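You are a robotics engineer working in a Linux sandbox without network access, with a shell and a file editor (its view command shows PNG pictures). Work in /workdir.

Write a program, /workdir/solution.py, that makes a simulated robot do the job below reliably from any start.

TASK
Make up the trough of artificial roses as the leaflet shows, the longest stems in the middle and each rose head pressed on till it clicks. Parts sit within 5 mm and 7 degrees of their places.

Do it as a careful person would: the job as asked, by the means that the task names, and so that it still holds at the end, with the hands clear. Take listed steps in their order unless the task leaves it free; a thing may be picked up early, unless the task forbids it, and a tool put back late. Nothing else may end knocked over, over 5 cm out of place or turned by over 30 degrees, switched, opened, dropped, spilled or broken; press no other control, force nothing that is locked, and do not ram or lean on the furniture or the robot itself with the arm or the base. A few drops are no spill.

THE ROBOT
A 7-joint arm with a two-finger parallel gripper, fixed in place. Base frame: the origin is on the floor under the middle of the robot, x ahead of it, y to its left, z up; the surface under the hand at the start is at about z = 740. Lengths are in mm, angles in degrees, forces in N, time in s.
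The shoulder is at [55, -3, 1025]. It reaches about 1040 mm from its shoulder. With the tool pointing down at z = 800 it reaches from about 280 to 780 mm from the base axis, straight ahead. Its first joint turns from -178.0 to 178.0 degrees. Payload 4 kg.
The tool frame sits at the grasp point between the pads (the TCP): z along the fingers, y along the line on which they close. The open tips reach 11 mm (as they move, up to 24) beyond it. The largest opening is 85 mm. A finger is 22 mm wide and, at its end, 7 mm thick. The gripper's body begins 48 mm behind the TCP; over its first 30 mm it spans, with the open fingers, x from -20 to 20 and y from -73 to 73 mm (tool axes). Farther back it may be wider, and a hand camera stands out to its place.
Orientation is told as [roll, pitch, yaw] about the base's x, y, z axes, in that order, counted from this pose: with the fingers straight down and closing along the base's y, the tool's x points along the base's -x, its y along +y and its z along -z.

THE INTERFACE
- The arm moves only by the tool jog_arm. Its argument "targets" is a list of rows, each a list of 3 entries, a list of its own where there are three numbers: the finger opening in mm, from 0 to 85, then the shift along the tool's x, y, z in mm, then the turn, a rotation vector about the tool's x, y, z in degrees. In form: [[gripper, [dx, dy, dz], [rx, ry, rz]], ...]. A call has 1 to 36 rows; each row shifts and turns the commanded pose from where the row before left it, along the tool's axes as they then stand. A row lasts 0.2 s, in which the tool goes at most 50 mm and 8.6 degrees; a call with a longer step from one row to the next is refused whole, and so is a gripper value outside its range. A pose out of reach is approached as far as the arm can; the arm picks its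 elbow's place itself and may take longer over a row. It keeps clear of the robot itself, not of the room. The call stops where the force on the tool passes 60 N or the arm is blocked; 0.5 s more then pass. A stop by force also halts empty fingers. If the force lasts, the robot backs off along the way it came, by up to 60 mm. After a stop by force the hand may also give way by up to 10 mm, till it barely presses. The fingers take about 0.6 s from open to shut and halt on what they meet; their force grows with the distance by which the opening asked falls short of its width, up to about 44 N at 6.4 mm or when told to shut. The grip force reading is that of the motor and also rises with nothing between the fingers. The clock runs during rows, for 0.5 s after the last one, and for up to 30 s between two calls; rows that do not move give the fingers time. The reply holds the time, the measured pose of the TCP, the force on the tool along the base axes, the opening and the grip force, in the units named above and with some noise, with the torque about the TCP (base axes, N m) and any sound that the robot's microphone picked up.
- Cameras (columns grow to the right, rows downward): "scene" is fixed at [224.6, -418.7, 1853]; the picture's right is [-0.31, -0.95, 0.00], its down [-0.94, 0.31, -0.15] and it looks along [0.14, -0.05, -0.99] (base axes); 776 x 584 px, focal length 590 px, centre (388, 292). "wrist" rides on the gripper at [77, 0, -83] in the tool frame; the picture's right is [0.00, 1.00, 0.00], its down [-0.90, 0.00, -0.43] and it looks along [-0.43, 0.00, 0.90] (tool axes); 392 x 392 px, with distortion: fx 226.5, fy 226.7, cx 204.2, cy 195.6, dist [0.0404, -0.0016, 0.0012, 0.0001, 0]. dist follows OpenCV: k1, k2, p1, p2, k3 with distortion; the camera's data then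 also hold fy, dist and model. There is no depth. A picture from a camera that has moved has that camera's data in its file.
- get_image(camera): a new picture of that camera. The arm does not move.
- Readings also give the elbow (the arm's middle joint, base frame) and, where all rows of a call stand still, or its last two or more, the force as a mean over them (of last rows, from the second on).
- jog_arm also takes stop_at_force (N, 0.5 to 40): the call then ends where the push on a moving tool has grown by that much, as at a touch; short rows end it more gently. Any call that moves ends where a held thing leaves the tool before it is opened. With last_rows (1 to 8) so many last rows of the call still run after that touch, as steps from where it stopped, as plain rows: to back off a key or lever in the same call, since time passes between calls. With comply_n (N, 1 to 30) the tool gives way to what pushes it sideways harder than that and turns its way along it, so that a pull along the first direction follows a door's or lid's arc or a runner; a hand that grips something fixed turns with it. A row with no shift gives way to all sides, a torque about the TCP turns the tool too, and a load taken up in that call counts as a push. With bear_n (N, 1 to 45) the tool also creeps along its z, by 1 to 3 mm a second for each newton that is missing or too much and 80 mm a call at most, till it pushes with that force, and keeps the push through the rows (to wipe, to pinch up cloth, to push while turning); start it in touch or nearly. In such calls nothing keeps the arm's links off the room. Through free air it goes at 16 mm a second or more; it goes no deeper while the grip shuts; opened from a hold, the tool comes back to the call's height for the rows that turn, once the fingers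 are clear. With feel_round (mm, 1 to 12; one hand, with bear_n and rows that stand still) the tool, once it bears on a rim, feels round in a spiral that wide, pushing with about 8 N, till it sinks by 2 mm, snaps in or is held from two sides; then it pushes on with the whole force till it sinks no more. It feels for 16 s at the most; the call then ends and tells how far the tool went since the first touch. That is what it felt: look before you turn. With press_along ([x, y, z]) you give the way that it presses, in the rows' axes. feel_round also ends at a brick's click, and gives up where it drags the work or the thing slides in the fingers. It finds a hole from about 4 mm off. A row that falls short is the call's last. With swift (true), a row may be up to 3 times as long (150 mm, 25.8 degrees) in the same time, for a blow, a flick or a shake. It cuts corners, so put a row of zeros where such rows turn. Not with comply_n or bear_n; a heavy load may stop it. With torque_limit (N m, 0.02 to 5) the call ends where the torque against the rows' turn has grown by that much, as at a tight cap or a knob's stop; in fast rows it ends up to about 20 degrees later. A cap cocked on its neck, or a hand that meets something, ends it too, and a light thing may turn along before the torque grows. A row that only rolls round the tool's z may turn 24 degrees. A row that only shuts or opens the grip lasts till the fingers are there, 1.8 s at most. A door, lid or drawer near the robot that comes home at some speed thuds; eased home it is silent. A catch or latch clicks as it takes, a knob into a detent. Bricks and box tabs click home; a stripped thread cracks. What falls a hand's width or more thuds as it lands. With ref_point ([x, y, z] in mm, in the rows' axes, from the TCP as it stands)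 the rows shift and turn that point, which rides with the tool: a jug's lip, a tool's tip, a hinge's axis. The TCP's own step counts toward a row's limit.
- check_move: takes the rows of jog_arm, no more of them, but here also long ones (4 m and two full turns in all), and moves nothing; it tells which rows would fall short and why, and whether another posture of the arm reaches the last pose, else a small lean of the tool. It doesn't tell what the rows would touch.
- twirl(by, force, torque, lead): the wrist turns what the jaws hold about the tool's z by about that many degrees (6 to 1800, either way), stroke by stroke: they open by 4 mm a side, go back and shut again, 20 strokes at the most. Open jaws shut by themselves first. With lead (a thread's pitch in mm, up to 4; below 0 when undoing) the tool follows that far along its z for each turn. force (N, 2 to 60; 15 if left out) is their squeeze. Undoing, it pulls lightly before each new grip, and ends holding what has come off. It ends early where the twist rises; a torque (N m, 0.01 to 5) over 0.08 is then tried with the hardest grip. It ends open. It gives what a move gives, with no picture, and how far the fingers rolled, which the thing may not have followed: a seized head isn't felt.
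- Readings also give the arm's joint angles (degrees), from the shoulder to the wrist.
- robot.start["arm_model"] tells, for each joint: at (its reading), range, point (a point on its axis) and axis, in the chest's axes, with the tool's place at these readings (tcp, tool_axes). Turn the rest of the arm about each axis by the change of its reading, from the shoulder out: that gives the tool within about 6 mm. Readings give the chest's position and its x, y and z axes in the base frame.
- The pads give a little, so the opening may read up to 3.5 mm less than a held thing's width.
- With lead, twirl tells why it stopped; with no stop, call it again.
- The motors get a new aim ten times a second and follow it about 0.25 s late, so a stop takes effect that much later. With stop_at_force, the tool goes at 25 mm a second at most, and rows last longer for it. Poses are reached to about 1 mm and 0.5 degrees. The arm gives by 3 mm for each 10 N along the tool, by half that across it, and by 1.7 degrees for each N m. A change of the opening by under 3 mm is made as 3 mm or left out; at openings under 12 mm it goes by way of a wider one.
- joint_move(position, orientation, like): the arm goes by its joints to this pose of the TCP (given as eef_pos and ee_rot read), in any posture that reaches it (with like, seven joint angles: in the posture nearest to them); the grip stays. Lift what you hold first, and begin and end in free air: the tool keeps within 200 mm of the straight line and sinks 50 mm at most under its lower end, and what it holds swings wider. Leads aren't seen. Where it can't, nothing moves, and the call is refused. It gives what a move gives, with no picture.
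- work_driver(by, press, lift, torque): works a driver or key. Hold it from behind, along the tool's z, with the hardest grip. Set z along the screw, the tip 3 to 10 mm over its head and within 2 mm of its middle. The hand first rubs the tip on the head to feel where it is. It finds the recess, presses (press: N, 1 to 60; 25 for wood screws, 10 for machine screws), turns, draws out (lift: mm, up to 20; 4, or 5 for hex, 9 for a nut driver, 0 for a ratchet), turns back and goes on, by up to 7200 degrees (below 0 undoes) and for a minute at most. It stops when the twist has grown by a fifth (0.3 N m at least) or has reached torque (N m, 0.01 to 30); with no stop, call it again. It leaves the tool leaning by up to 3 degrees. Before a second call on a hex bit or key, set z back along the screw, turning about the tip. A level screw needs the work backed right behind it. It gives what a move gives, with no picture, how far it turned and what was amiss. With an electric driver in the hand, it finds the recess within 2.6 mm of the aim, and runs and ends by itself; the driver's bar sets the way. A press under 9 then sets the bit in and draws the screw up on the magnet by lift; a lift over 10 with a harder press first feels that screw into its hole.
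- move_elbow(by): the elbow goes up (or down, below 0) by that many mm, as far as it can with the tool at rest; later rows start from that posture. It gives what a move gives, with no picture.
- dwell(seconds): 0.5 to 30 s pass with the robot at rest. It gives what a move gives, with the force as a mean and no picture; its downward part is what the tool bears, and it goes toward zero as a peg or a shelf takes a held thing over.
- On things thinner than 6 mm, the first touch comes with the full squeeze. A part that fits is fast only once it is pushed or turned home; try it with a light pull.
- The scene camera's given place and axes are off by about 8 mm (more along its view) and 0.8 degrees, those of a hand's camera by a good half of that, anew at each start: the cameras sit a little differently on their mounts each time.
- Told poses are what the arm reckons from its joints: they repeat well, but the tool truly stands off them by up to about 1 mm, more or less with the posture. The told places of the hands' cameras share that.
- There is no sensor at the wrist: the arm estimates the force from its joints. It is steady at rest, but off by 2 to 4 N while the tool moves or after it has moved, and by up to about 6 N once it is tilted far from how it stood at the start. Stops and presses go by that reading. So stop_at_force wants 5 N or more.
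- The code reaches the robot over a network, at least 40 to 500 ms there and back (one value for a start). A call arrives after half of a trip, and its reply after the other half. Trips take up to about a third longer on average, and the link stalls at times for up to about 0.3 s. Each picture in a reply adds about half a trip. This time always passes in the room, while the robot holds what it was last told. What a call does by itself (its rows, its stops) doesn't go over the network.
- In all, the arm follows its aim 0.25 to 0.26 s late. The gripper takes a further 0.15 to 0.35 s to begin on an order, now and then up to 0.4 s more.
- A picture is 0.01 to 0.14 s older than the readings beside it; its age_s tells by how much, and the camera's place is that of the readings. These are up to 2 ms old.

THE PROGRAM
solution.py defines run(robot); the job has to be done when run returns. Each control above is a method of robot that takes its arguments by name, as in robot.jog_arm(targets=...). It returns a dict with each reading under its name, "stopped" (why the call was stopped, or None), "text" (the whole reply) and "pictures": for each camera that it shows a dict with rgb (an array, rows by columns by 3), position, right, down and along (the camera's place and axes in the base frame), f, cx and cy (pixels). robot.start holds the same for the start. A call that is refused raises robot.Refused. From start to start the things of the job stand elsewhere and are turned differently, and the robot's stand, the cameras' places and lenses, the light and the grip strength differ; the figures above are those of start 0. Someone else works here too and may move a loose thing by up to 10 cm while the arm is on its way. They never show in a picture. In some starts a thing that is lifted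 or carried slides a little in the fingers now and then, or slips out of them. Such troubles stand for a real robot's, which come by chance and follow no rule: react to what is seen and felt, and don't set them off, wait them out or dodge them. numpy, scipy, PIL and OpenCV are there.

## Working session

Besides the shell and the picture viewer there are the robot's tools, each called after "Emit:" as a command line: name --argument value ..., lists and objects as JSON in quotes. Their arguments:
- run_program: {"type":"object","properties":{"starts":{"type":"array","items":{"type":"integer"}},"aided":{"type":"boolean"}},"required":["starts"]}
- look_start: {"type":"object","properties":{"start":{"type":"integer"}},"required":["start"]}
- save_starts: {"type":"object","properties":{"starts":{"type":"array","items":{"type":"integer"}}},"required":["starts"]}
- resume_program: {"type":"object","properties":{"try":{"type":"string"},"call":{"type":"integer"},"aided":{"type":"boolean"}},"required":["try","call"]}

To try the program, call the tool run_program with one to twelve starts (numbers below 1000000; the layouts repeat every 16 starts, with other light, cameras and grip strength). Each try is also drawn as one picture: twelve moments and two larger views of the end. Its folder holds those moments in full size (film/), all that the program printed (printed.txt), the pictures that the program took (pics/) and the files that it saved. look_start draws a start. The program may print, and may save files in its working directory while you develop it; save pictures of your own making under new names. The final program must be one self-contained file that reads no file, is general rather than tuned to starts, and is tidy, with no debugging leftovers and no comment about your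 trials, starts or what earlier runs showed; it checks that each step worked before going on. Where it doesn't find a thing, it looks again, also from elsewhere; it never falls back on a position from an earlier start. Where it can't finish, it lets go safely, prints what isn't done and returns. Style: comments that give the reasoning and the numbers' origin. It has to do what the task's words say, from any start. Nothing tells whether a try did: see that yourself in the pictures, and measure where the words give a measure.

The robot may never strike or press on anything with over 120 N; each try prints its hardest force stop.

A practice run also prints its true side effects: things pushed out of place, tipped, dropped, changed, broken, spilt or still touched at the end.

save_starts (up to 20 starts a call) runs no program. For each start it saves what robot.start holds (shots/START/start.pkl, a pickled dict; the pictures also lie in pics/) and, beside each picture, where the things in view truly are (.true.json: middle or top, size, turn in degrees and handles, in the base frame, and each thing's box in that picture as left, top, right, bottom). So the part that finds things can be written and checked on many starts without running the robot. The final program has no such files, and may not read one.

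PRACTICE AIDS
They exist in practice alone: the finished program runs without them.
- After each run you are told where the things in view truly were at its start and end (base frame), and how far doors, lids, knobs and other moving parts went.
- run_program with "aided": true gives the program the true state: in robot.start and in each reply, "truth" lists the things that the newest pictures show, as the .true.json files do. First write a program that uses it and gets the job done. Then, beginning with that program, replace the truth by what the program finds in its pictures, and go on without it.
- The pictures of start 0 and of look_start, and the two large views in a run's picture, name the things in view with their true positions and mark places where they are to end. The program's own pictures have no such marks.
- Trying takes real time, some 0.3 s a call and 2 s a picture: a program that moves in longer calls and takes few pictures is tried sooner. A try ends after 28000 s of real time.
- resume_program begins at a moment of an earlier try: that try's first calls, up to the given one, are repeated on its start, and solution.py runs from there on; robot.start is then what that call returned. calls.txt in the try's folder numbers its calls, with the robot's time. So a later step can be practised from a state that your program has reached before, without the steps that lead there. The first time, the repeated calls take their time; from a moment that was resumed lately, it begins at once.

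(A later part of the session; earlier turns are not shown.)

```bash
cd /workdir && cat dev/build.sh && cat dev/parts/00_head.py dev/parts/55_scene.py
```

```text
#!/bin/bash
cd /workdir; cat dev/parts/*.py > solution.py
[ "$1" = final ] || cat dev/debug.py >> solution.py
python3 -m py_compile solution.py && wc -l solution.py
"""Makes up the rose trough in the leaflet's order.

Moss blocks go into the two bays, stems into the moss from the outside in (short, medium, long),
and the heads onto them (yellow, pink, white). Everything is measured with the hand camera, whose
mount is calibrated first. Every move is planned against a model of what the pictures showed.
Lengths are in mm, angles in degrees, forces in N; places are in the base frame unless stated.
"""
import contextlib
import copy
import itertools

import cv2
import numpy as np
from scipy import ndimage
from scipy.spatial import cKDTree
from scipy.spatial.transform import Rotation



# ---------------------------------------------------------------------------------------------
# What stands where
# ---------------------------------------------------------------------------------------------
TABLE = 740.0                                   # the first guess; the trough's rim then tells
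# The leaflet's picture, along the trough: the stem in each hole, and the head on that stem.
STEMS = ("short stem", "medium stem", "long stem", "long stem", "medium stem", "short stem")
HEADS = tuple(f"{colour} rose head" for colour in ("yellow", "pink", "white", "white", "pink", "yellow"))
KIT = (Block.name,) * 2 + STEMS + HEADS


class Scene:
    """The model of the table, and the looks that keep it true."""

    def __init__(self, arm, eye):
        self.arm, self.eye = arm, eye
        self.table, self.board, self.trough, self.known = TABLE, None, None, False
        self.fixed, self.clutter, self.berth, self.fence = [], [], [], []
        self.loose = []                         # parts that still lie about
        self.blocks, self.stems, self.heads = {}, {}, {}    # parts in their places, by bay or hole

    @property
    def placed(self):
        return [*self.blocks.values(), *self.stems.values(), *self.heads.values()]

    def shapes(self, *without):
        things = [thing for thing in [self.trough] + self.loose + self.placed if thing not in without]
        return self.fixed + self.clutter + self.fence + shapes_of(things)

    def roomy(self):
        """The shapes for long moves: these also stay above all low things, seen or not."""
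        return self.shapes() + self.berth + [Slab(self.floor)]

    @property
    def floor(self):
        return self.table + 60

    def missing(self, kind):
        """The names of the kit's parts of a kind that are neither loose nor placed."""
        names = [name for name in KIT if kind in name]
        for thing in self.loose + self.placed:
            if thing.name in names:
                names.remove(thing.name)
        return names

    def seats(self, bay):
        """A block's two poses in a bay."""
        return [self.trough.pose.nudged((Trough.BAYS[bay], 0, 25 - Trough.DEPTH, 0, 0, flip)) for flip in (0, 180)]

    def hole(self, number):
        """The bottom of a hole in the moss, counted along the trough."""
        along = Trough.BAYS[number // 3] + Block.HOLES[number % 3]
        return self.trough.pose((along, 0, 50 - Trough.DEPTH - Block.HOLE_DEPTH))

    def hole_floor(self, place):
        """The height of a standing stem's foot: in the moss, or else in a rack."""
        return self.table + (33 if self.trough.under(place) else 13)

    def surface(self, place):
        """The height of the board under a place, or else of the table."""
        return self.table + 9 * (self.board.distance(level(place) + self.board.pose.p[2] * UP) < 0)

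    def lying_on(self, thing):
        """The loose parts that would be lifted along with this one."""
        def depth(lower, upper):
            balls = lower.balls()
            lifted = lower.pose(balls[:, :3]) + np.array([6, 12, 20])[:, None, None] * UP
            return np.maximum(balls[:, 3] - distance(upper.shapes(), lifted), 0).sum()

        return [other for other in self.loose if other is not thing and other.pose.z[2] < 0.9
                and depth(thing, other) > depth(other, thing) + 5]

    def beside(self, thing, within):
        """The loose parts that are so near this one, the nearest first."""
        def gap(other):
            return distance(other.shapes(), thing.pose(thing.balls()[:, :3])).min()

        return sorted((other for other in self.loose if other is not thing and gap(other) < within), key=gap)

    def resting_places(self, thing):
        """Poses in which a part could lie on the board, those with the most room round them first."""
        balls, others, places = thing.balls(), self.shapes(thing)[2:], []
        spots = self.board.pose(grid(np.arange(-240, 241, 30), np.arange(-140, 141, 20), [4.5]).reshape(-1, 1, 3))
        for yaw in range(0, 360, 30):
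            R = turn(UP, yaw) @ thing.lying()
            body = balls[:, :3] @ R.T
            origins = spots - level(body.mean(axis=0)) + (1 - (body[:, 2] - balls[:, 3]).min()) * UP
            room = (distance(others, origins + body) - balls[:, 3]).min(axis=1)
            room[self.board.distance(level(origins + body) + self.board.pose.p[2] * UP).max(axis=1) > 0] = 0
            for _ in range(3):
                k = room.argmax()
                places.append((room[k], Pose(origins[k, 0], R)))
                room[norm(spots[:, 0] - spots[k, 0]) < 50] = 0
        return [pose for room, pose in sorted(places, key=lambda place: -place[0]) if room > 10]

    # ---- single things
    def measure(self, thing, views, guesses=()):
        """Fits a thing to the pictures, from its pose or a better guess. What stands in the trough moves with it."""
        before, screens, fits = thing.pose, self.shapes(thing), []
        for start in (before, *guesses):
            trial = copy.copy(thing)
            trial.pose, trial.screens = start, screens
            fits.append((trial.refine(views), trial))
        agreed, best = max(fits, key=lambda entry: entry[0])
        if agreed < 0.5:
            raise Setback(f"the {thing.name} is not where it was")
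        vars(thing).update(vars(best))
        if thing is self.trough:
            for part in self.placed:
                part.pose = thing.pose @ before.inverse() @ part.pose
        return agreed

    def track_trough(self, bay, views):
        """Measures the trough in these pictures if they show the bay, and else looks at it."""
        marks = self.trough.landmarks(bay)
        if np.mean([view.shows(view.project(marks)) for view in views]) > 0.6:
            with contextlib.suppress(Setback):
                return self.measure(self.trough, views)
        views = self.eye.around(2, marks, 300, (15, 30), self.roomy(), screens=self.shapes(self.trough))
        return self.measure(self.trough, views)

    def inspect(self, thing, earlier=()):
        """Two more pictures of a thing from close by."""
        wishes = dict(screens=self.shapes(thing), axis=None if isinstance(thing, Block) else thing.pose.z)
        return self.eye.around(2, thing.landmarks(), *thing.LOOK, self.roomy(), earlier, **wishes)

    def locate(self, thing, views=()):
        """Measures a loose part, from more sides if need be; gives the pictures."""
        for _ in range(3):
            views = self.inspect(thing, views)
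            with contextlib.suppress(Setback):
                self.measure(thing, views)
                return views
        raise Setback(f"the {thing.name} is not where it was")

    def measure_lean(self, hole, views=()):
        """Measures how the stem in a hole leans, in these pictures or with more."""
        stem = self.stems[hole]
        for attempt in range(3):
            if attempt or not views:
                views = self.inspect(stem, views)
            with contextlib.suppress(Setback):
                self.measure(self.trough, views)
            trial = copy.copy(stem)
            trial.screens = self.shapes(stem)
            if trial.refine_lean(views, self.hole(hole)) > 0.55:
                stem.pose = trial.pose
                return
        raise Setback(f"the {stem.name} does not show in its place")

    def confirm(self, thing):
        """Checks that a block or head is in its place, from elsewhere too if need be; else it is forgotten."""
        views = []
        for _ in range(2):
            if self._shows_bloom(thing, views) if isinstance(thing, Head) else self._shows_block(thing, views):
                return
        self.forget(thing)
        raise Setback(f"the {thing.name} does not show in its place")

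    def _shows_block(self, block, views):
        views[:] = self.inspect(block, views)
        with contextlib.suppress(Setback):
            self.measure(self.trough, views)
        trial = copy.copy(block)
        trial.screens = self.shapes(block)
        return trial.refine(views) > 0.45 and norm(trial.pose.p - block.pose.p) < 3.5 and angle(trial.pose.z, UP) < 6

    def _shows_bloom(self, head, views):
        views.append(self.eye.look(head.pose((0, 0, 28)), 260, (0, 12), self.roomy() + [Slab(self.table + 290)], views))
        return head.shows_in(views[-1])

    def forget(self, thing):
        self.blocks, self.stems, self.heads = ({place: part for place, part in parts.items() if part is not thing}
                                               for parts in (self.blocks, self.stems, self.heads))

    # ---- the whole table
    def withdraw(self):
        """Takes the hand up and back, clear of everything."""
        arm = self.arm
        out = unit(level(arm.aim.p - arm.shoulder))
        for radius, height in itertools.product((480, 420, 540), (370, 410)):
            p = level(arm.shoulder) + radius * out + (self.table + height) * UP
            goal = Pose(p, arm.with_roll(p, -UP, np.clip(arm.roll(arm.aim.p, arm.aim.R), -140, 140)))
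            if arm.travel(goal, self.shapes() + self.berth if self.trough else [Slab(arm.aim.p[2] - 40)], must=False):
                return
        raise Setback("there is no way up")

    def review(self):
        """A last look from high up, which also takes the hand clear. A bloom that doesn't show gets a closer one."""
        ground = self.trough.pose.shifted(-55 * UP)
        shapes = self.roomy() + [Slab(self.table + 300)]
        view = self.eye.look(ground((0, 0, 100)), 440, (15, 25), shapes, toward=ground.R @ (0, -0.35, 1))
        doubtful = [head for head in self.heads.values() if not head.shows_in(view)]
        for head in doubtful:
            self.confirm(head)
        if doubtful:
            self.withdraw()

    def _find_trough(self, high):
        """Looks over the table, ahead first and then to either side; gives it, roughly placed, and the picture."""
        out = unit(level((self.trough.pose.p if self.trough else self.arm.aim.p) - self.arm.shoulder))
        if self.trough:
            # A dropped part may hide an end from the finder. The fit that follows then tells if it has stayed.
            view = self.eye.look(self.trough.pose.p - 55 * UP, 520, (10, 20), high, toward=UP - 0.25 * out)
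            return Trough.find(view, self.table + 55)[0] or self.trough, view
        for swing in (0, -40, 40, -80, 80, -20, 20, -120, 120):
            way = turn(UP, swing) @ out
            aim = level(self.arm.shoulder) + 580 * way + self.table * UP
            for _ in range(3):
                view = self.eye.look(aim, 520, (10, 20), high, toward=UP - 0.25 * way, roll=0 if swing else None)
                trough, aim = Trough.find(view, self.table + 55)
                if trough:
                    return trough, view
                if aim is None:
                    break
        raise Setback("the trough is not to be seen")

    def survey(self):
        """Finds everything anew, except the parts that are in their places."""
        self.withdraw()
        high = [Slab(self.table + 300)]         # nothing on the table is taller, the leaflet included
        trough, first = self._find_trough(high + self.fence)
        ground = Pose(level(trough.pose.p) + self.table * UP, trough.pose.R)
        # Walls are too plain to give depth, and one stands 730 from the trough: the arm stays in this box.
        self.fence = self.fence or [Outside(Box(ground, (1400, 1540, 4000)))]
        high += self.fence
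        # Right, middle and left, with the hand turned three ways for the calibration; never twice alike.
        toward = ground.R @ (0, -0.3, 1) + level(self.arm.rng.uniform(-0.15, 0.15, 3))
        triples = [self.eye.triple(ground((u, v, 0)), 500, (12, 22), high, toward=toward, roll=roll)
                   for u, v, roll in ((240, 90, 90), (0, 40, 0), (-240, 20, -90))]
        views = [first] + sum(triples, [])
        if self.trough is None:
            if not self.eye.calibrate(views + self.eye.around(3, trough.pose.p, 470, (32, 40), high), trough):
                raise Setback("the camera could not be calibrated")
            self.trough, self.table = trough, trough.pose.p[2] - 55
        else:
            self.loose = []
            # Roses may hide its ends.
            self.measure(self.trough, views,
                         [trough.pose.shifted(along * trough.pose.x) for along in range(-30, 31, 15)])
        ground = Pose(level(self.trough.pose.p) + self.table * UP, self.trough.pose.R)
        views = [first] + [triple[0] for triple in triples]
        self.board = board = find_board(views, ground)
        points, colours = map(np.concatenate, zip(*map(relief, triples)))
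        self.fixed = [Slab(self.table), board]
        self._find_clutter(points[colours != "green"], [board])
        low = [Slab(self.table + 205)] + self.fence + self.berth + shapes_of(self.placed)
        self._find_blocks(views, ground, low)
        views += self._find_stems(views, ground, low)
        self.fixed += find_racks(views, board)
        self._find_clutter(points[colours != "green"], [board] + shapes_of(self.loose))
        self._find_heads(points, colours, ground, low)
        self._find_clutter(points[colours != "green"], [board] + shapes_of(self.loose))
        self._adopt()
        if self.missing(""):
            raise Setback(f"the pictures lack: {', '.join(self.missing(''))}")
        self.known = True

    def _adopt(self):
        """Blocks and stems that have turned up in their places count as placed."""
        def claim(parts, place, name, pose, near):
            for thing in self.loose:
                if thing.name == name and norm(thing.pose.p - pose.p) < near and angle(thing.pose.z, UP) < 5:
                    parts[place] = thing
                    self.loose.remove(thing)

        for bay in (0, 1):
            claim(self.blocks, bay, Block.name, self.seats(bay)[0], 5)
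        for hole, name in enumerate(STEMS):
            claim(self.stems, hole, name, Pose(self.hole(hole)), 6)

    def _find_clutter(self, points, known):
        """Whatever stands up beside the board and the other known shapes."""
        points = points[(points[:, 2] > self.table + 15) & (points[:, 2] < self.table + 300)]
        points = points[np.minimum(distance(known, points), self.board.distance(level(points) + self.table * UP)) > 14]
        points = 6.0 * np.unique(np.rint(points / 6), axis=0)
        # A surface gives a point some 20 neighbours; mismatches along a straight edge give few.
        core = points[cKDTree(points).query_ball_point(points, 16, return_length=True) > 12]
        points = points[Cloud(core, 14).distance(points) < 0]

        def columns(tops):
            return np.vstack([level(tops[tops[:, 2] > z]) + z * UP for z in np.arange(self.table, self.table + 300, 8)])

        # The pictures don't show all of a tall thing, so long moves take it for 300 high.
        tall = level(points[points[:, 2] > self.table + 120]) + (self.table + 300) * UP
        self.clutter = [Cloud(np.vstack([points, columns(points)]), 4)]
        self.berth = [Cloud(columns(np.vstack([points, tall])), 20)]

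    def _find_blocks(self, views, ground, low):
        """A block lies on the board or the table, unless it has dropped into or onto the trough."""
        views = list(views)
        for u in (-150, 150, 0, None):
            self.loose = []
            for height, others in ((30, [self.trough]), (42, []), (80, [])):
                if self.missing("block"):
                    self.loose += Block.find(views, ground, height, shapes_of(others + self.loose + self.placed))
            if not self.missing("block") or u is None:
                return
            views.append(self.eye.look(ground((u, 0, 0)), 450, (15, 30), low, views))

    def _find_stems(self, overview, ground, low):
        """Stems are thin, so they get pictures from closer by and from the side; gives those."""
        others, views = list(self.loose), []
        solids = shapes_of([self.trough, *others, *self.blocks.values(), *self.heads.values()])
        traces = Stem.traces(Witnesses(overview, "stem", self.table + 55), self.table, solids)
        for hole, stem in self.stems.items():
            if hole not in self.heads and not np.any(Rod(stem.pose((0, 0, 60)), stem.top, 15).distance(traces) < 0):
                self.forget(stem)
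        known = list(self.stems.values())
        traces = traces[distance(solids + shapes_of(known), traces) > 12]
        for count in (4, 2, 2, 2):
            if not self.missing("stem"):
                break
            traces = traces[distance(self.berth, traces) > 10]      # the leaflet has green in it, too
            aim = crowd_middle(traces, 230) if len(traces) > 20 else ground.p
            views = self.eye.around(count, aim, 380, (30, 42), low, views)
            found, traces = Stem.find(overview[2:] + views, self.table, self.hole_floor, solids, known, self.arm.rng)
            self.loose = others + found
        return views

    def _find_heads(self, points, colours, ground, low):
        """The overview tells roughly where the heads are; closer pictures show each of them."""
        def unexplained(points, colours, known):
            keep = (np.abs(points[:, 2] - self.table - 70) < 55) & ~np.isin(colours, ("green", "wood"))
            # Near the board, but not on the robot's own stand.
            keep &= (self.board.distance(points) < 250) & (norm(level(points - self.arm.shoulder)) > 250)
            keep[keep] = distance(known, points[keep]) > 14
            return points[keep], colours[keep]

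        def rough(known, least):
            """Lumps of what is left over the bare pegs."""
            left = unexplained(points, colours, known)[0]
            return lumps(left[left[:, 2] > self.table + 34], least)

        known = self.shapes()[2:]
        for roll in (90, 0, -90):
            if not self.missing("head"):
                return
            middles = [middle for middle, _ in rough(known + shapes_of(self.loose), 45)] or [ground.p]
            more = relief(self.eye.triple(crowd_middle(middles, 200), 340, (0, 12), low, roll=roll))
            points, colours = np.vstack([points, more[0]]), np.r_[colours, more[1]]
            for head in Head.find(*unexplained(*more, known), self.table + 9):
                if (distance(shapes_of(self.loose) + known, head.pose((0, 0, 30))) > 12
                        and head.name in self.missing("head")):
                    self.loose.append(head)
        # Heads that have fallen, or touch each other, take a look from all round.
        tried = self.fixed[2:]
        for _ in range(5):
            left = rough(tried + shapes_of([self.trough] + self.loose + self.placed), 35)
            middle = next((middle for middle, alone in left if alone or self.surface(middle) > self.table), None)
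            if middle is None or not self.missing("head"):
                return
            head = Head(Pose(level(middle) + self.surface(middle) * UP), "white", self.surface(middle))
            try:
                views = self.eye.around(2, middle, 230, (25, 40), self.roomy(), screens=self.shapes())
                self.locate(head, views)
                head.tell_colour(views)
                self.loose.append(head)
            except Setback:
                tried.append(Cloud([middle], 20))
```

```bash
cd /workdir && cat runs/040_start154/printed.txt; ls runs/040_start154 runs/041_start154; ls runs/040_start154/pics | wc -l; head -120 runs/040_start154/calls.txt
```

```text
Setback: the pictures lack: short stem, medium stem, short stem.
Setback: the pictures lack: medium stem, long stem, medium stem, short stem.
Setback: the pictures lack: short stem, short stem.
The trough is made up.
runs/040_start154:
calls.txt
film
film.png
pics
printed.txt
solution.py

runs/041_start154:
calls.txt
film
film.png
log.pkl
notes.txt
pics
printed.txt
solution.py
532
1 1.2 s jog_arm
2 2.1 s move_elbow
3 3.8 s jog_arm
4 4.0 s get_image
5 7.3 s jog_arm
6 10.9 s jog_arm
7 11.1 s get_image
8 12.2 s jog_arm
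9 12.4 s get_image
10 13.7 s jog_arm
11 13.9 s get_image
12 16.5 s jog_arm
13 16.6 s get_image
14 17.8 s jog_arm
15 17.9 s get_image
16 19.3 s jog_arm
17 19.4 s get_image
18 20.9 s jog_arm
19 22.6 s jog_arm
20 22.7 s get_image
21 23.9 s jog_arm
22 24.0 s get_image
23 25.4 s jog_arm
24 25.6 s get_image
25 26.8 s jog_arm
26 28.2 s jog_arm
27 29.2 s move_elbow
28 29.4 s get_image
29 31.6 s jog_arm
30 32.6 s jog_arm
31 33.7 s jog_arm
32 35.1 s jog_arm
33 36.5 s move_elbow
34 36.6 s get_image
35 40.7 s jog_arm
36 40.9 s get_image
37 51.6 s jog_arm
38 51.9 s get_image
39 53.4 s jog_arm
40 54.9 s jog_arm
41 56.6 s jog_arm
42 56.7 s get_image
43 59.7 s jog_arm
44 61.1 s move_elbow
45 64.0 s jog_arm
46 65.5 s move_elbow
47 65.6 s get_image
48 68.2 s jog_arm
49 69.8 s jog_arm
50 71.5 s jog_arm
51 73.2 s jog_arm
52 75.3 s jog_arm
53 77.2 s jog_arm
54 78.1 s move_elbow
55 78.3 s get_image
56 87.2 s jog_arm
57 90.5 s jog_arm
58 92.2 s move_elbow
59 92.3 s get_image
60 93.3 s jog_arm
61 94.2 s move_elbow
62 94.4 s get_image
63 101.7 s jog_arm
64 103.3 s jog_arm
65 105.2 s jog_arm
66 105.3 s get_image
67 107.8 s jog_arm
68 109.7 s jog_arm
69 110.6 s move_elbow
70 110.8 s get_image
71 121.2 s jog_arm
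72 122.8 s move_elbow
73 126.1 s jog_arm
74 127.0 s move_elbow
75 127.2 s get_image
76 128.2 s jog_arm
77 129.1 s move_elbow
78 129.3 s get_image
79 140.7 s jog_arm
80 143.3 s jog_arm
81 145.2 s jog_arm
82 147.2 s jog_arm
83 149.9 s jog_arm
84 151.9 s jog_arm
85 152.9 s move_elbow
86 153.0 s get_image
87 154.2 s jog_arm
88 154.3 s get_image
89 155.6 s jog_arm
90 155.8 s get_image
91 158.5 s jog_arm
92 159.9 s jog_arm
93 161.6 s jog_arm
94 161.7 s get_image
95 162.8 s jog_arm
96 163.0 s get_image
97 164.3 s jog_arm
98 164.5 s get_image
99 168.9 s jog_arm
100 169.1 s get_image
101 170.2 s jog_arm
102 170.3 s get_image
103 171.7 s jog_arm
104 171.8 s get_image
105 174.8 s jog_arm
106 176.2 s move_elbow
107 176.4 s get_image
108 177.9 s jog_arm
109 179.8 s jog_arm
110 181.6 s jog_arm
111 181.8 s get_image
112 183.6 s jog_arm
113 186.3 s jog_arm
114 189.7 s jog_arm
115 191.6 s jog_arm
116 191.7 s get_image
117 194.1 s jog_arm
118 196.2 s jog_arm
119 197.2 s move_elbow
120 199.4 s jog_arm
```

```bash
cd /workdir && cat dev/parts/40_eye.py
```

```text
# ---------------------------------------------------------------------------------------------
# The hand camera: where to look from, its calibration, and depth from three pictures
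# ---------------------------------------------------------------------------------------------
def finger_outline(opening):
    """Edges of the open fingers in the tool frame, each directed from its light to its dark side."""
    half, tip = opening / 2, finger_tip(opening)
    lines = [((-11, 0, -6), (-11, 0, -33), EX, 12), ((-6, 0, -0.86), (5, 0, -0.86), -UP, 4),
             ((11, 1.35, -6), (11, 1.35, -35), -EY, 12), ((11, 6.48, -18), (11, 6.48, -35), EY, 8),
             ((9, 0, -1.92), (9, 1.5, -1.92), -UP, 2), ((11, 2.6, -38.39), (11, 5.4, -38.39), -UP, 3)]
    rows = np.array([[point + (0, half, tip), unit(np.subtract(b, a)), dark]
                     for a, b, dark, count in lines for point in np.linspace(a, b, count)])
    return np.moveaxis(np.vstack([rows, rows * [1, -1, 1]]), 1, 0)


class Eye:
    """Takes pictures with the hand camera from places that the arm can safely reach."""

    def __init__(self, robot, arm):
        self.robot, self.arm = robot, arm
        self.grey, self.fix, self.last = None, Pose(), None

    def snap(self):
        view = View(self.robot.get_image(camera="wrist")["pictures"]["wrist"], self.grey, self.fix, self.arm.gap)
        view.screws = self.arm.screws()
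        view.told = self.arm.righted(view.told, view.screws)
        # The picture tells where the tool has come to rest; the next moves count from there.
        view.tool = self.arm.aim = view.told @ NOMINAL_MOUNT.inverse()
        if self.arm.load is not None:
            view.screens = [Cloud(view.tool(self.arm.load[:, :3]), 11)]
        self.last = view
        return view

    def foresee(self, tool):
        """The last picture's camera, as it would stand with the tool at that pose."""
        view = copy.copy(self.last)
        view.told = tool @ NOMINAL_MOUNT
        return view

    def look(self, target, distance, tilts, shapes, earlier=(), axis=None, screens=(), roll=None, toward=None):
        """Takes a picture of the target points, from a direction unlike the earlier pictures'.

        tilts are the angles from the vertical to choose from. For a long thing, give its axis:
        then only the direction round that counts. screens are shapes that could hide the target.
        roll (of the last joint) and toward (the direction to the camera) are wishes.
        """
        arm, target = self.arm, np.atleast_2d(target)
        middle = target.mean(axis=0)
        backs = unit(np.array([heading(a) * np.sin(np.radians(t)) + UP * np.cos(np.radians(t))
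                               for t in tilts for a in range(0, 360, 20)]))
        across = (lambda v: unit(v)) if axis is None else (lambda v: unit(np.cross(v, axis)))
        worth = np.zeros(len(backs))
        for view in earlier:
            likeness = across(backs) @ across(view.pose.p - middle)
            worth += 1200 * (np.abs(likeness) if axis is not None else np.maximum(likeness, 0)) ** 4
        if axis is not None:
            worth += 500 * (backs @ axis) ** 2
        if screens:
            worth += 2500 * hidden(target, (middle + distance * backs)[:, None], screens).mean(axis=1)
        if toward is not None:
            worth += 25 * angle(backs, toward)
        # The fingers fill the picture's lower corners, so the target goes 4 to 20 degrees above its middle.
        rays = [arm.mount.R @ (0, -np.sin(np.radians(a)), np.cos(np.radians(a))) for a in (4, 12, 20)]
        spins = Rotation.from_euler("z", range(0, 360, 20), degrees=True).as_matrix()
        turns = np.array([spin @ axes(ray, EX).T for ray in rays for spin in spins])
        R = np.concatenate([axes(-back, EX) @ turns for back in backs])
        for farther in (1, 1.25, 1.6, 2.1):
            p = np.repeat(middle + farther * distance * backs, len(turns), axis=0) - R @ arm.mount.p
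            ease = arm.ease(p, R)
            cost = np.repeat(worth, len(turns)) + arm.effort(p, R) + 15 * np.maximum(15 - ease, 0)
            if roll is not None:
                cost += 10 * np.abs(arm.roll(p, R) - roll)
            order = [k for k in np.argsort(cost) if ease[k] > 2]
            for batch in (order[at:at + 40] for at in range(0, len(order), 40)):
                clear = arm.clearance(p[batch], R[batch], shapes, load=arm.load) > 22
                for k in np.array(batch)[clear][:1]:
                    if arm.travel(Pose(p[k], R[k]), shapes, must=False):
                        return self.snap()
        raise Setback("there is no place to look from")

    def around(self, count, target, distance, tilts, shapes, earlier=(), **wishes):
        """The earlier pictures and count more."""
        views = list(earlier)
        for _ in range(count):
            views.append(self.look(target, distance, tilts, shapes, views, **wishes))
        return views

    def triple(self, target, distance, tilts, shapes, **wishes):
        """Three pictures for relief(), 45 mm apart; the steps lead back toward the robot."""
        views = [self.look(target, distance, tilts, shapes, **wishes)]
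        start, inward = self.arm.aim, unit(level(self.arm.shoulder - self.arm.aim.p))
        for side in (45, -45):
            self.arm.line(start.shifted(turn(UP, side) @ inward * 45))
            views.append(self.snap())
        return views

    def calibrate(self, views, trough):
        """Finds how the camera truly sits and how the joints misread; tells whether the edges then agree.

        The trough's rim, seen with the arm in different postures, must stay in one place, and
        the fingers must show where they are known to be.
        """
        self.grey = np.median([table_grey(view.raw) for view in views], axis=0)
        for view in views:
            view.balance(self.grey)
        hand = copy.copy(views[0])
        hand.told, hand.opening, hand.masks = NOMINAL_MOUNT, None, {}
        fingers = np.mean([view.rgb.mean(axis=2) for view in views], axis=0)
        outline = finger_outline(views[0].opening)
        # The camera may sit 10 mm off, 20 px at the fingers: first try every shift, in steps of 1 mm.
        hand.fix, shifts = Pose(), grid(*[np.arange(-16, 17)] * 3).reshape(-1, 1, 3)
        normal = hand.normals(*outline)[1]
        pixels = hand.pixels(NOMINAL_MOUNT.local(outline[0]) - shifts)
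        fall = hand.at(fingers, pixels - normal) - hand.at(fingers, pixels + normal)
        x = np.r_[shifts[np.clip(fall, -0.05, 0.05).sum(axis=1).argmax(), 0], np.zeros(16)]
        start, told = trough.pose, [view.told for view in views]

        def adopt(x):
            self.fix = hand.fix = Pose().nudged(x[:6])
            trough.pose, self.arm.zeros = start.nudged(x[6:12]), x[12:]
            for view, pose in zip(views, told):
                view.fix, view.told = self.fix, self.arm.righted(pose, view.screws)

        def residuals(x):
            adopt(x)
            return np.concatenate([e.errors(trough.pose) for e in rim] + [3 * own.errors(Pose())])

        for reach in (9, 7, 5, 4, 3, 3, 2, 2):
            adopt(x)
            rim = [e for view in views for e in trough.edges(view, reach)]
            own = Edges(hand, Pose(), fingers, outline, 2.5, 0.01)
            # 0.05 degrees at a joint make the millimetre by which the tool may be off.
            x = solve(residuals, x, (8, 8, 8, 1, 1, 1) + trough.GIVE + (0.05,) * 7, reach / 4)
            for view in views:
                view.masks = {}
        adopt(x)
        agreed = min(agreement(rim, trough.pose), agreement([own], Pose())) > 0.6
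        if not agreed:
            adopt(0 * x)
        self.arm.mount, self.arm.aim = NOMINAL_MOUNT @ self.fix, self.last.told @ NOMINAL_MOUNT.inverse()
        return agreed


def relief(views):
    """Points on patterned surfaces, and their colours' names, from three pictures taken close together.

    The other two are warped onto the first for one depth after another; a pixel's depth is the
    one at which its surroundings match both.
    """
    first = views[0]
    matrix = np.array([[first.focal[0], 0, first.centre[0]], [0, first.focal[1], first.centre[1]], [0, 0, 1]])
    images = [cv2.undistort(np.sqrt(view.rgb.mean(axis=2)), matrix, view.dist) for view in views]
    shown = [cv2.undistort(np.float32(view.unmasked()), matrix, view.dist) for view in views]

    def mean(image):
        return cv2.blur(image, (7, 7))

    def spread(image):
        return np.sqrt(np.maximum(mean(image * image) - mean(image) ** 2, 0) + 0.004 ** 2)

    nearness, scores = np.linspace(1 / 1200, 1 / 110, 100), []
    for w in nearness:
        matches = []
        for view, image, valid in list(zip(views, images, shown))[1:]:
            step = view.pose.inverse() @ first.pose
            warp = matrix @ (step.R + np.outer(step.p, UP) * w) @ np.linalg.inv(matrix)
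            image, valid = (cv2.warpPerspective(i, warp, tuple(first.size),
                                                flags=cv2.INTER_LINEAR | cv2.WARP_INVERSE_MAP)
                            for i in (image, valid))
            match = (mean(image * images[0]) - mean(image) * mean(images[0])) / (spread(image) * spread(images[0]))
            matches.append(np.where(mean(valid * shown[0]) > 0.999, match, 0))
        scores.append(np.minimum(*matches))
    scores = np.array(scores)
    best, top = scores.argmax(axis=0), scores.max(axis=0)
    rival = np.where(np.abs(np.arange(len(nearness))[:, None, None] - best) > 3, scores, -1).max(axis=0)
    depth = np.where((top > 0.8) & (top - rival > 0.08), best, -1).astype(np.int16)
    cv2.filterSpeckles(depth, -1, 80, 1)
    rows, columns = np.nonzero(depth > 0)
    local = np.c_[columns, rows, np.ones(len(rows))] @ np.linalg.inv(matrix).T / nearness[depth[rows, columns], None]
    names = ("green", "pink", "yellow", "clay", "wood")
    coloured = [first.at(first.mask(name), first.pixels(local), False) for name in names]
    return first.pose(local), np.select(coloured, names, "white")
```

```bash
cd /workdir && cat dev/parts/30_view.py; cat dev/lib.py
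```

```text
# ---------------------------------------------------------------------------------------------
# Pictures
# ---------------------------------------------------------------------------------------------
# Hue range, least and most saturation of each material, once the table top is balanced to grey.
COLOURS = {
    "pink": (-40, -8, 0.28, 1), "clay": (3, 20, 0.40, 1), "wood": (22, 42, 0.16, 0.55),
    "yellow": (35, 52, 0.50, 1), "olive": (76, 107, 0.28, 1), "leaf": (112, 155, 0.20, 1),
    "green": (62, 160, 0.18, 1), "any": (-60, 160, 0.14, 1),
}


def grown(mask, pixels):
    return cv2.dilate(np.uint8(mask), cv2.getStructuringElement(cv2.MORPH_ELLIPSE, (2 * pixels + 1,) * 2)) > 0


def camera_pose(picture):
    R = np.column_stack([picture["right"], picture["down"], picture["along"]])
    return Pose(picture["position"], Rotation.from_matrix(R).as_matrix())


def table_grey(rgb):
    """The colour of the table top: that of the brighter of the nearly colourless pixels."""
    smooth = cv2.GaussianBlur(rgb.astype(np.float32), (0, 0), 1)
    high, low = smooth.max(axis=2), smooth.min(axis=2)
    plain = high - low < 0.3 * high
    return np.median(smooth[plain & (high >= np.percentile(high[plain], 80))], axis=0)


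class View:
    """A picture with its camera. fix is the true camera's pose within the told one."""

    def __init__(self, picture, grey=None, fix=Pose(), opening=None):
        self.told, self.fix, self.opening = camera_pose(picture), fix, opening
        self.focal = np.array([picture["f"], picture.get("fy", picture["f"])])
        self.centre = np.array([picture["cx"], picture["cy"]])
        self.dist = np.array(picture.get("dist", np.zeros(5)), float)
        self.raw = picture["rgb"]
        self.screens = []                       # the shape of what the hand held
        self.size = np.array(self.raw.shape[1::-1])
        self.balance(table_grey(self.raw) if grey is None else grey)

    def balance(self, grey):
        self.rgb = cv2.GaussianBlur((self.raw / grey).astype(np.float32), (0, 0), 0.7)
        self.masks = {}

    @property
    def pose(self):
        return self.told @ self.fix

    @property
    def greenness(self):
        """About 0 on grey and on wood, 0.12 on a stem. It is linear, so blur does not shift its edges."""
        return self.rgb @ np.float32([-0.5, 1, -0.5])

    def mask(self, colour):
        if colour in self.masks:
            return self.masks[colour]
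        if colour == "moss":                    # a stem in front of wood looks olive too, but is narrow
            found = ndimage.binary_opening(self.mask("olive"), np.ones((9, 9)))
            found = grown(found, 3) & self.mask("green")
        elif colour == "stem":
            beside = grown(self.mask("moss"), 2) & grown(~self.mask("green"), 3)
            found = self.mask("green") & ~beside & (self.mask("leaf") | ~self.mask("moss"))
        else:
            hue, saturation, value = cv2.split(cv2.cvtColor(self.rgb, cv2.COLOR_RGB2HSV))
            low, high, least, most = COLOURS[colour]
            found = (((hue - low) % 360 <= high - low) & (saturation >= least) & (saturation <= most)
                     & (saturation * value > 0.03))
            if colour in ("green", "any"):      # blurred into the light table, a thin stem is too pale for that
                found |= (self.greenness > 0.05) & ~grown(self.mask("yellow"), 2)
            found &= self.unmasked()
        self.masks[colour] = found
        return found

    def unmasked(self):
        """The pixels that the gripper does not cover."""
        if "hand" not in self.masks:
            covered = np.zeros(self.raw.shape[:2], np.uint8)
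            if self.opening is not None:
                mount = NOMINAL_MOUNT @ self.fix
                for part in gripper_outline(self.opening):
                    hull = cv2.convexHull(np.int32(self.pixels(mount.local(part)) + 0.5))
                    cv2.fillConvexPoly(covered, hull, 1)
            self.masks["hand"] = ~grown(covered, 2)
        return self.masks["hand"]

    def pixels(self, local):
        """Columns and rows of points given in the camera's frame; far off for those behind it."""
        x, y = np.moveaxis(np.clip(local[..., :2] / np.maximum(local[..., 2:], 1e-3), -3, 3), -1, 0)
        k1, k2, p1, p2, _ = self.dist
        r2 = x * x + y * y
        radial = 1 + np.minimum(r2, 3) * (k1 + k2 * np.minimum(r2, 3))
        bent = [x * radial + 2 * p1 * x * y + p2 * (r2 + 2 * x * x),
                y * radial + 2 * p2 * x * y + p1 * (r2 + 2 * y * y)]
        return np.stack(bent, axis=-1) * self.focal + self.centre

    def project(self, points):
        return self.pixels(self.pose.local(points))

    def rays(self, pixels):
        matrix = np.array([[self.focal[0], 0, self.centre[0]], [0, self.focal[1], self.centre[1]], [0, 0, 1]])
        flat = cv2.undistortPoints(np.vstack([pixels, self.centre])[:, None], matrix, self.dist)[:-1, 0]
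        return unit(np.c_[flat, np.ones(len(flat))] @ self.pose.R.T)

    def on_level(self, pixels, z):
        """Where the pixels' rays meet the height z."""
        rays, eye = self.rays(pixels), self.pose.p
        return eye + rays * ((z - eye[2]) / np.minimum(rays[:, 2], -0.02))[:, None]

    def scale(self, points):
        """Pixels for each mm at these points."""
        return self.focal[0] / np.maximum(self.pose.local(points)[..., 2], 1)

    def at(self, image, pixels, outside=0):
        """The image's values at the nearest pixels."""
        index = np.rint(pixels).astype(int)
        inside = np.all((index >= 2) & (index < self.size - 2), axis=-1)
        index = index * inside[..., None]
        return np.where(inside, image[index[..., 1], index[..., 0]], outside)

    def shows(self, pixels):
        return self.at(self.unmasked(), pixels, False)

    def sample(self, image, pixels):
        return ndimage.map_coordinates(image, [pixels[..., 1], pixels[..., 0]], order=1, mode="nearest")

    def normals(self, points, along, outward):
        """In the picture: the points, and unit normals of their edges that point outward."""
        here = self.project(points)
        normal = unit(self.project(points + 0.5 * along) - here)[:, ::-1] * [1, -1]
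        return here, normal * np.sign(np.sum(normal * (self.project(points + 0.5 * outward) - here), -1))[:, None]

    def steepest_fall(self, image, here, normal, reach, least):
        """Looks up to reach px either way along each normal for the place where the image falls most.

        Gives the offsets in px, NaN where there is no fall of at least least per px.
        """
        steps = np.arange(-reach - 1.5, reach + 1.51, 0.5)
        lines = here[:, None] + steps[:, None] * normal[:, None]
        beside = normal[:, None, ::-1] * [1, -1]
        profile = np.mean([self.sample(image, lines + k * beside) for k in (-1, 0, 1)], axis=0)
        fall = -ndimage.gaussian_filter1d(profile, 1.4, axis=1, order=1, mode="nearest") * 2
        best = 2 + np.argmax(fall[:, 2:-2] * (1 - 0.3 * (steps[2:-2] / reach) ** 2), axis=1)
        before, peak, after = (fall[np.arange(len(best)), best + k] for k in (-1, 0, 1))
        offset = steps[best] + 0.25 * np.clip((before - after) / np.minimum(before - 2 * peak + after, -1e-9), -2, 2)
        good = (peak > least) & (np.abs(offset) < reach) & self.shows(here + offset[:, None] * normal)
        return np.where(good, offset, np.nan)


NOMINAL_MOUNT = Pose((77, 0, -83.4), axes((-0.4305, 0, 0.9026), EY))


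def gripper_outline(opening):
    """Corner sets, in the tool frame, of convex parts that cover what the camera sees of the gripper."""
    half, tip = opening / 2, finger_tip(opening)

    def prism(width, profile):
        return np.array([(x, y, z) for x in (-width, width) for y, z in profile])

    parts = [prism(11, [(half, tip), (half + 7.5, tip), (half, tip - 38), (half + 7.5, tip - 38)]),
             prism(14, [(half + 7, tip - 8), (half + 20, tip - 35), (half + 7, tip - 38)]),
             prism(20, [(half + 1, tip - 40), (half + 14, tip - 37), (half + 34, tip - 48), (70, -75), (7, -77)])]
    return parts + [part * [1, -1, 1] for part in parts] + [prism(20, [(-30, -62), (30, -62), (-30, -75), (30, -75)])]


def edge_points(corners, spacing, margin=3):
    """Points round a flat convex polygon, with the edge's direction and the outward direction."""
    corners, rows = np.array(corners, float), []
    for a, b in zip(corners, np.roll(corners, -1, axis=0)):
        along, middle = unit(b - a), (a + b) / 2 - corners.mean(axis=0)
        for s in np.linspace(margin, norm(b - a) - margin, max(2, int(norm(b - a) / spacing))):
            rows.append([a + s * along, along, unit(middle - (middle @ along) * along)])
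    return np.moveaxis(np.array(rows), 1, 0)


def rectangle(x0, x1, y0, y1, z):
    return [(x0, y0, z), (x1, y0, z), (x1, y1, z), (x0, y1, z)]


def solve(residuals, x, give, scale):
    """Least squares in px that gives little weight to errors beyond scale.

    give tells how far from 0 each unknown may well be; that holds those that the pictures don't.
    """
    hold = 1 / np.square(give)
    for _ in range(5):
        errors = residuals(x)
        slopes = np.column_stack([(residuals(x + 0.01 * e) - errors) / 0.01 for e in np.eye(len(x))])
        weighed = slopes.T / (1 + (errors / scale) ** 2)
        x = x - np.linalg.solve(weighed @ slopes + np.diag(hold), weighed @ errors + hold * x)
    return x


class Edges:
    """Edge points of a model, matched with the edges in one picture."""

    def __init__(self, view, pose, image, outline, reach, least=0.012):
        points, along, outward = outline
        here, normal = view.normals(pose(points), along @ pose.R.T, outward @ pose.R.T)
        offset = view.steepest_fall(image, here, normal, reach, least)
        found = np.isfinite(offset)
        self.view, self.expected = view, np.count_nonzero(view.shows(here))
        self.points, self.normal = points[found], normal[found]
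        self.pixels = here[found] + offset[found, None] * self.normal

    def errors(self, pose):
        return np.sum((self.view.project(pose(self.points)) - self.pixels) * self.normal, axis=-1)


def agreement(edges, pose, bias=0.0):
    """The share of the edge points in view that lie within 0.7 px of an edge in the picture."""
    close = sum(np.count_nonzero(np.abs(e.errors(pose) + bias) < 0.7) for e in edges)
    return close / max(sum(e.expected for e in edges), 8)


def fit(thing, views, reaches, give, pivot=None):
    """Moves a thing so that its outline meets the pictures' edges; gives the agreement.

    give is along and about the axes of the pose pivot, which is the thing's own if left out.
    Blur makes dark things a little slimmer, which is not to be taken for distance: that is the
    seventh unknown, in px.
    """
    pivot = pivot or thing.pose
    rest, x = pivot.inverse() @ thing.pose, np.zeros(7)
    for reach in reaches:
        edges = [e for view in views for e in thing.edges(view, reach)]
        x = solve(lambda x: np.concatenate([e.errors(pivot.nudged(x) @ rest) for e in edges]) + x[6],
                  x, (*give, thing.BLUR), reach / 4)
        thing.pose = pivot.nudged(x) @ rest
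    return agreement(edges, thing.pose, x[6])


def agreement_from_two_sides(thing, views, least):
    """The agreement that pictures from two sides of a round thing both reach, since one gives no depth.

    least is how many edge points each of them should show.
    """
    rated = [(np.count_nonzero(np.abs(e.errors(thing.pose)) < 1.1) / max(e.expected, least),
              np.cross(view.pose.p - thing.pose.p, thing.pose.z)) for view in views for e in thing.edges(view, 2)]
    return max((min(a, b) for (a, one), (b, other) in itertools.combinations(rated, 2)
                if 20 < angle(one, other) < 160), default=0)


def grid(*ranges):
    return np.stack(np.meshgrid(*ranges, indexing="ij"), axis=-1).astype(float)


def hidden(points, eye, shapes, reach=150):
    """Which points the shapes within reach of them hide from the eye."""
    sight = points[..., None, :] + unit(eye - points)[..., None, :] * np.arange(5, reach, 7)[:, None]
    return np.any([shape.distance(sight).min(axis=-1) < 1 for shape in shapes + [Slab(0)]], axis=0)


class Witnesses:
    """What several pictures say about where things of one colour are."""

    def __init__(self, views, colour, rim=np.inf):
        # A pixel says 1 on that colour, -1 on grey ground, and 0 on anything else, which may hide it.
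        # Wood and clay hide nothing above the trough's rim, so there is a second map for up there.
        # A pixel of slack covers the arm's own error of about 1 mm.
        self.views, self.colour, self.rim, self.maps = views, colour, rim, []
        for view in views:
            others = view.mask("any"), view.mask("green") | view.mask("pink") | view.mask("yellow")
            empty = [-np.int8(~grown(other, 1) & view.unmasked()) for other in others]
            self.maps.append(np.where(grown(view.mask(colour), 1), np.int8(1), empty))

    def verdicts(self, points):
        pixels = (view.project(points) for view in self.views)
        return np.array([np.where(points[..., 2] > self.rim, view.at(high, at), view.at(low, at))
                         for view, at, (low, high) in zip(self.views, pixels, self.maps)])

    def presence(self, points, least=2):
        """1 where enough pictures agree on something, -1 where any shows empty space, else 0."""
        verdicts = self.verdicts(points)
        return np.where((verdicts < 0).any(axis=0), -1, np.int8(np.sum(verdicts > 0, axis=0) >= least))

    def support(self, points):
        """From -1 to 1: how well the points keep within that colour's exact outlines."""
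        total, count = 0, 0
        for view in self.views:
            pixels = view.project(points)
            inside, other = view.at(view.mask(self.colour), pixels), view.at(view.mask("any"), pixels)
            total = total + np.where(inside, 1, np.where(other, 0, -1)) * view.shows(pixels)
            count = count + view.shows(pixels)
        return total / np.maximum(count, 2)

    def explain(self, centres, radii):
        """What these balls cover no longer speaks for anything else."""
        for view, image in zip(self.views, self.maps):
            covered = np.zeros(image.shape[1:], np.uint8)
            for pixel, radius in zip(view.project(centres), radii * view.scale(centres)):
                cv2.circle(covered, np.int32(pixel + 0.5).tolist(), int(min(radius, 60) + 2.5), 1, -1)
            image[(covered > 0) & (image > 0)] = 0


def best_rectangle(image, size, ring, yaws):
    """Where in the image a rectangle's inside is highest over a ring round it: (score, cell, yaw)."""
    reach = int(np.hypot(*size) / 2 + ring) + 1
    cells, found = grid(*[np.arange(-reach, reach + 1)] * 2), []
    for yaw in yaws:
        out = (np.abs(cells @ turn(UP, yaw)[:2, :2]) - np.array(size) / 2).max(axis=-1)
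        inside, outside = (out <= 0) & (out > -4 * ring), (out > 0) & (out <= ring)
        score = cv2.filter2D(np.float32(image), -1, np.float32(inside / inside.sum() - outside / outside.sum()),
                             borderType=cv2.BORDER_CONSTANT)
        found.append((score.max(), np.unravel_index(score.argmax(), score.shape), yaw))
    return max(found)
import glob,pickle,sys,os
D=os.path.dirname(os.path.abspath(__file__))
for f in sorted(glob.glob(D+'/parts/*.py')): exec(compile(open(f).read(),f,'exec'),globals())
sys.path.insert(0,D)
from mont import mont
def load(s):
    d=pickle.load(open(f'{D}/../data/s{s}.pkl','rb'))
    grey=np.median([table_grey(L['pic']['rgb']) for L in d['log'][:7]],0)
    V=[View(L['pic'],grey,opening=L['reply']['opening']) for L in d['log']]
    for v,L in zip(V,d['log']):
        v.tool=Pose(L['reply']['eef_pos'],Rotation.from_euler('xyz',L['reply']['ee_rot'],degrees=True).as_matrix()@TOOL_AT_ZERO)
    return d,V,Pose(*d['K'])
def draw(v,pts=(),scale=2,col=(0,255,255),im=None,px=False):
    if im is None: im=cv2.resize(np.clip(v.raw[:,:,::-1]*1.3,0,255).astype(np.uint8),None,fx=scale,fy=scale,interpolation=cv2.INTER_CUBIC)
    if len(pts):
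        for q in (pts if px else v.project(np.array(pts))).reshape(-1,2):
            if np.all(np.isfinite(q)) and np.all(np.abs(q)<2000): cv2.circle(im,tuple(np.int32(((q+0.5)*scale-0.5)*16)),12,col,-1,cv2.LINE_AA,4)
    return im
def loadrun(name):
    d=pickle.load(open(f'{D}/../runs/{name}/log.pkl','rb')); L=d['log'][-1]
    V=[View(l['pic'],L['grey'],Pose(*L['fix']),l['reply']['opening']) for l in d['log']]
    for v,l in zip(V,d['log']):
        if 'zeros' in l: v.screws=l['screws']; v.told=Pose().nudged(L['zeros']@v.screws)@v.told
        v.tool=v.told@NOMINAL_MOUNT.inverse(); v.reply=l['reply']; v.truth=l.get('truth')
        v.read=Pose(l['reply']['eef_pos'],Rotation.from_euler('xyz',l['reply']['ee_rot'],degrees=True).as_matrix()@TOOL_AT_ZERO)
    return d,V
def truths(d,word): return [t for t in d['start']['truth'] if word in t['name']]
def centre(th):
    if isinstance(th,Stem): return th.pose((0,0,th.length/2))
    if isinstance(th,Block): return th.pose.p
    return th.pose((0,0,22))
def compare(things,T):
    out=[]
    for th in things:
        t=min(T,key=lambda t:norm(centre(th)-t['centre']))
        out.append(f"{th.name[:4]}{'' if t['name']==th.name else '!!'+t['name']} d{norm(centre(th)-t['centre']):.1f} t{angle(th.pose.z,UP):.0f}/{t['tilt']:.0f} q{getattr(th,'q',0):.2f} s{np.round(getattr(th,'s',0),2 if isinstance(th,Block) else 0)}")
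    return f'{len(things)}/{len(T)} '+' | '.join(out)
def thing_of(s):
    k,p,R,x=s; P=Pose(p,R)
    return Trough(P) if k=='Trough' else Block(P) if k=='Block' else Stem(P,x) if k=='Stem' else Head(P,x,749.0)
def topmap(K,sets,size=(700,500),scale=1):
    im=np.zeros((size[1]*2*scale//1,size[0]*2*scale//1,3),np.uint8)
    for pts,col in sets:
        for q in K.local(pts): cv2.circle(im,(int((q[0]+size[0])*scale),int((size[1]-q[1])*scale)),1,col,-1)
    return im
def show_edges(v,th,reach=3,scale=2,im=None):
    im=draw(v,scale=scale,im=im)
    for e in th.edges(v,reach):
        if len(e.points): draw(v,th.pose(e.points),scale,(0,255,255),im); draw(v,e.pixels,scale,(255,0,255),im,px=True)
    return im
def loadjob(name,call=None):
    d,V=loadrun(name); S=d['saves'][call if call is not None else max(d['saves'])]
    class R: start=d['start']
    job=Job(R); sc=job.scene
    job.eye.fix,job.eye.grey=Pose(*S['fix']),S['grey']; job.arm.mount=NOMINAL_MOUNT@job.eye.fix
    sc.table,sc.trough,sc.loose,sc.known=S['table'],thing_of(S['trough'][0]),[thing_of(x) for x in S['loose']],True
    sc.blocks,sc.stems,sc.heads=[{k:thing_of(v) for k,v in q.items()} for q in S['placed']]
    sc.clutter,sc.berth=[Cloud(S['clutter'],4)],[Cloud(S['berth'],20)]
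    sc.fixed=[Slab(sc.table)]+[Box(Pose(p,R),2*h) for p,R,h in S['fixed']]
    sc.board=sc.fixed[1]; sc.fence=[Outside(Box(sc.trough.pose,(1400,1540,4000)))]
    return d,V,job
```

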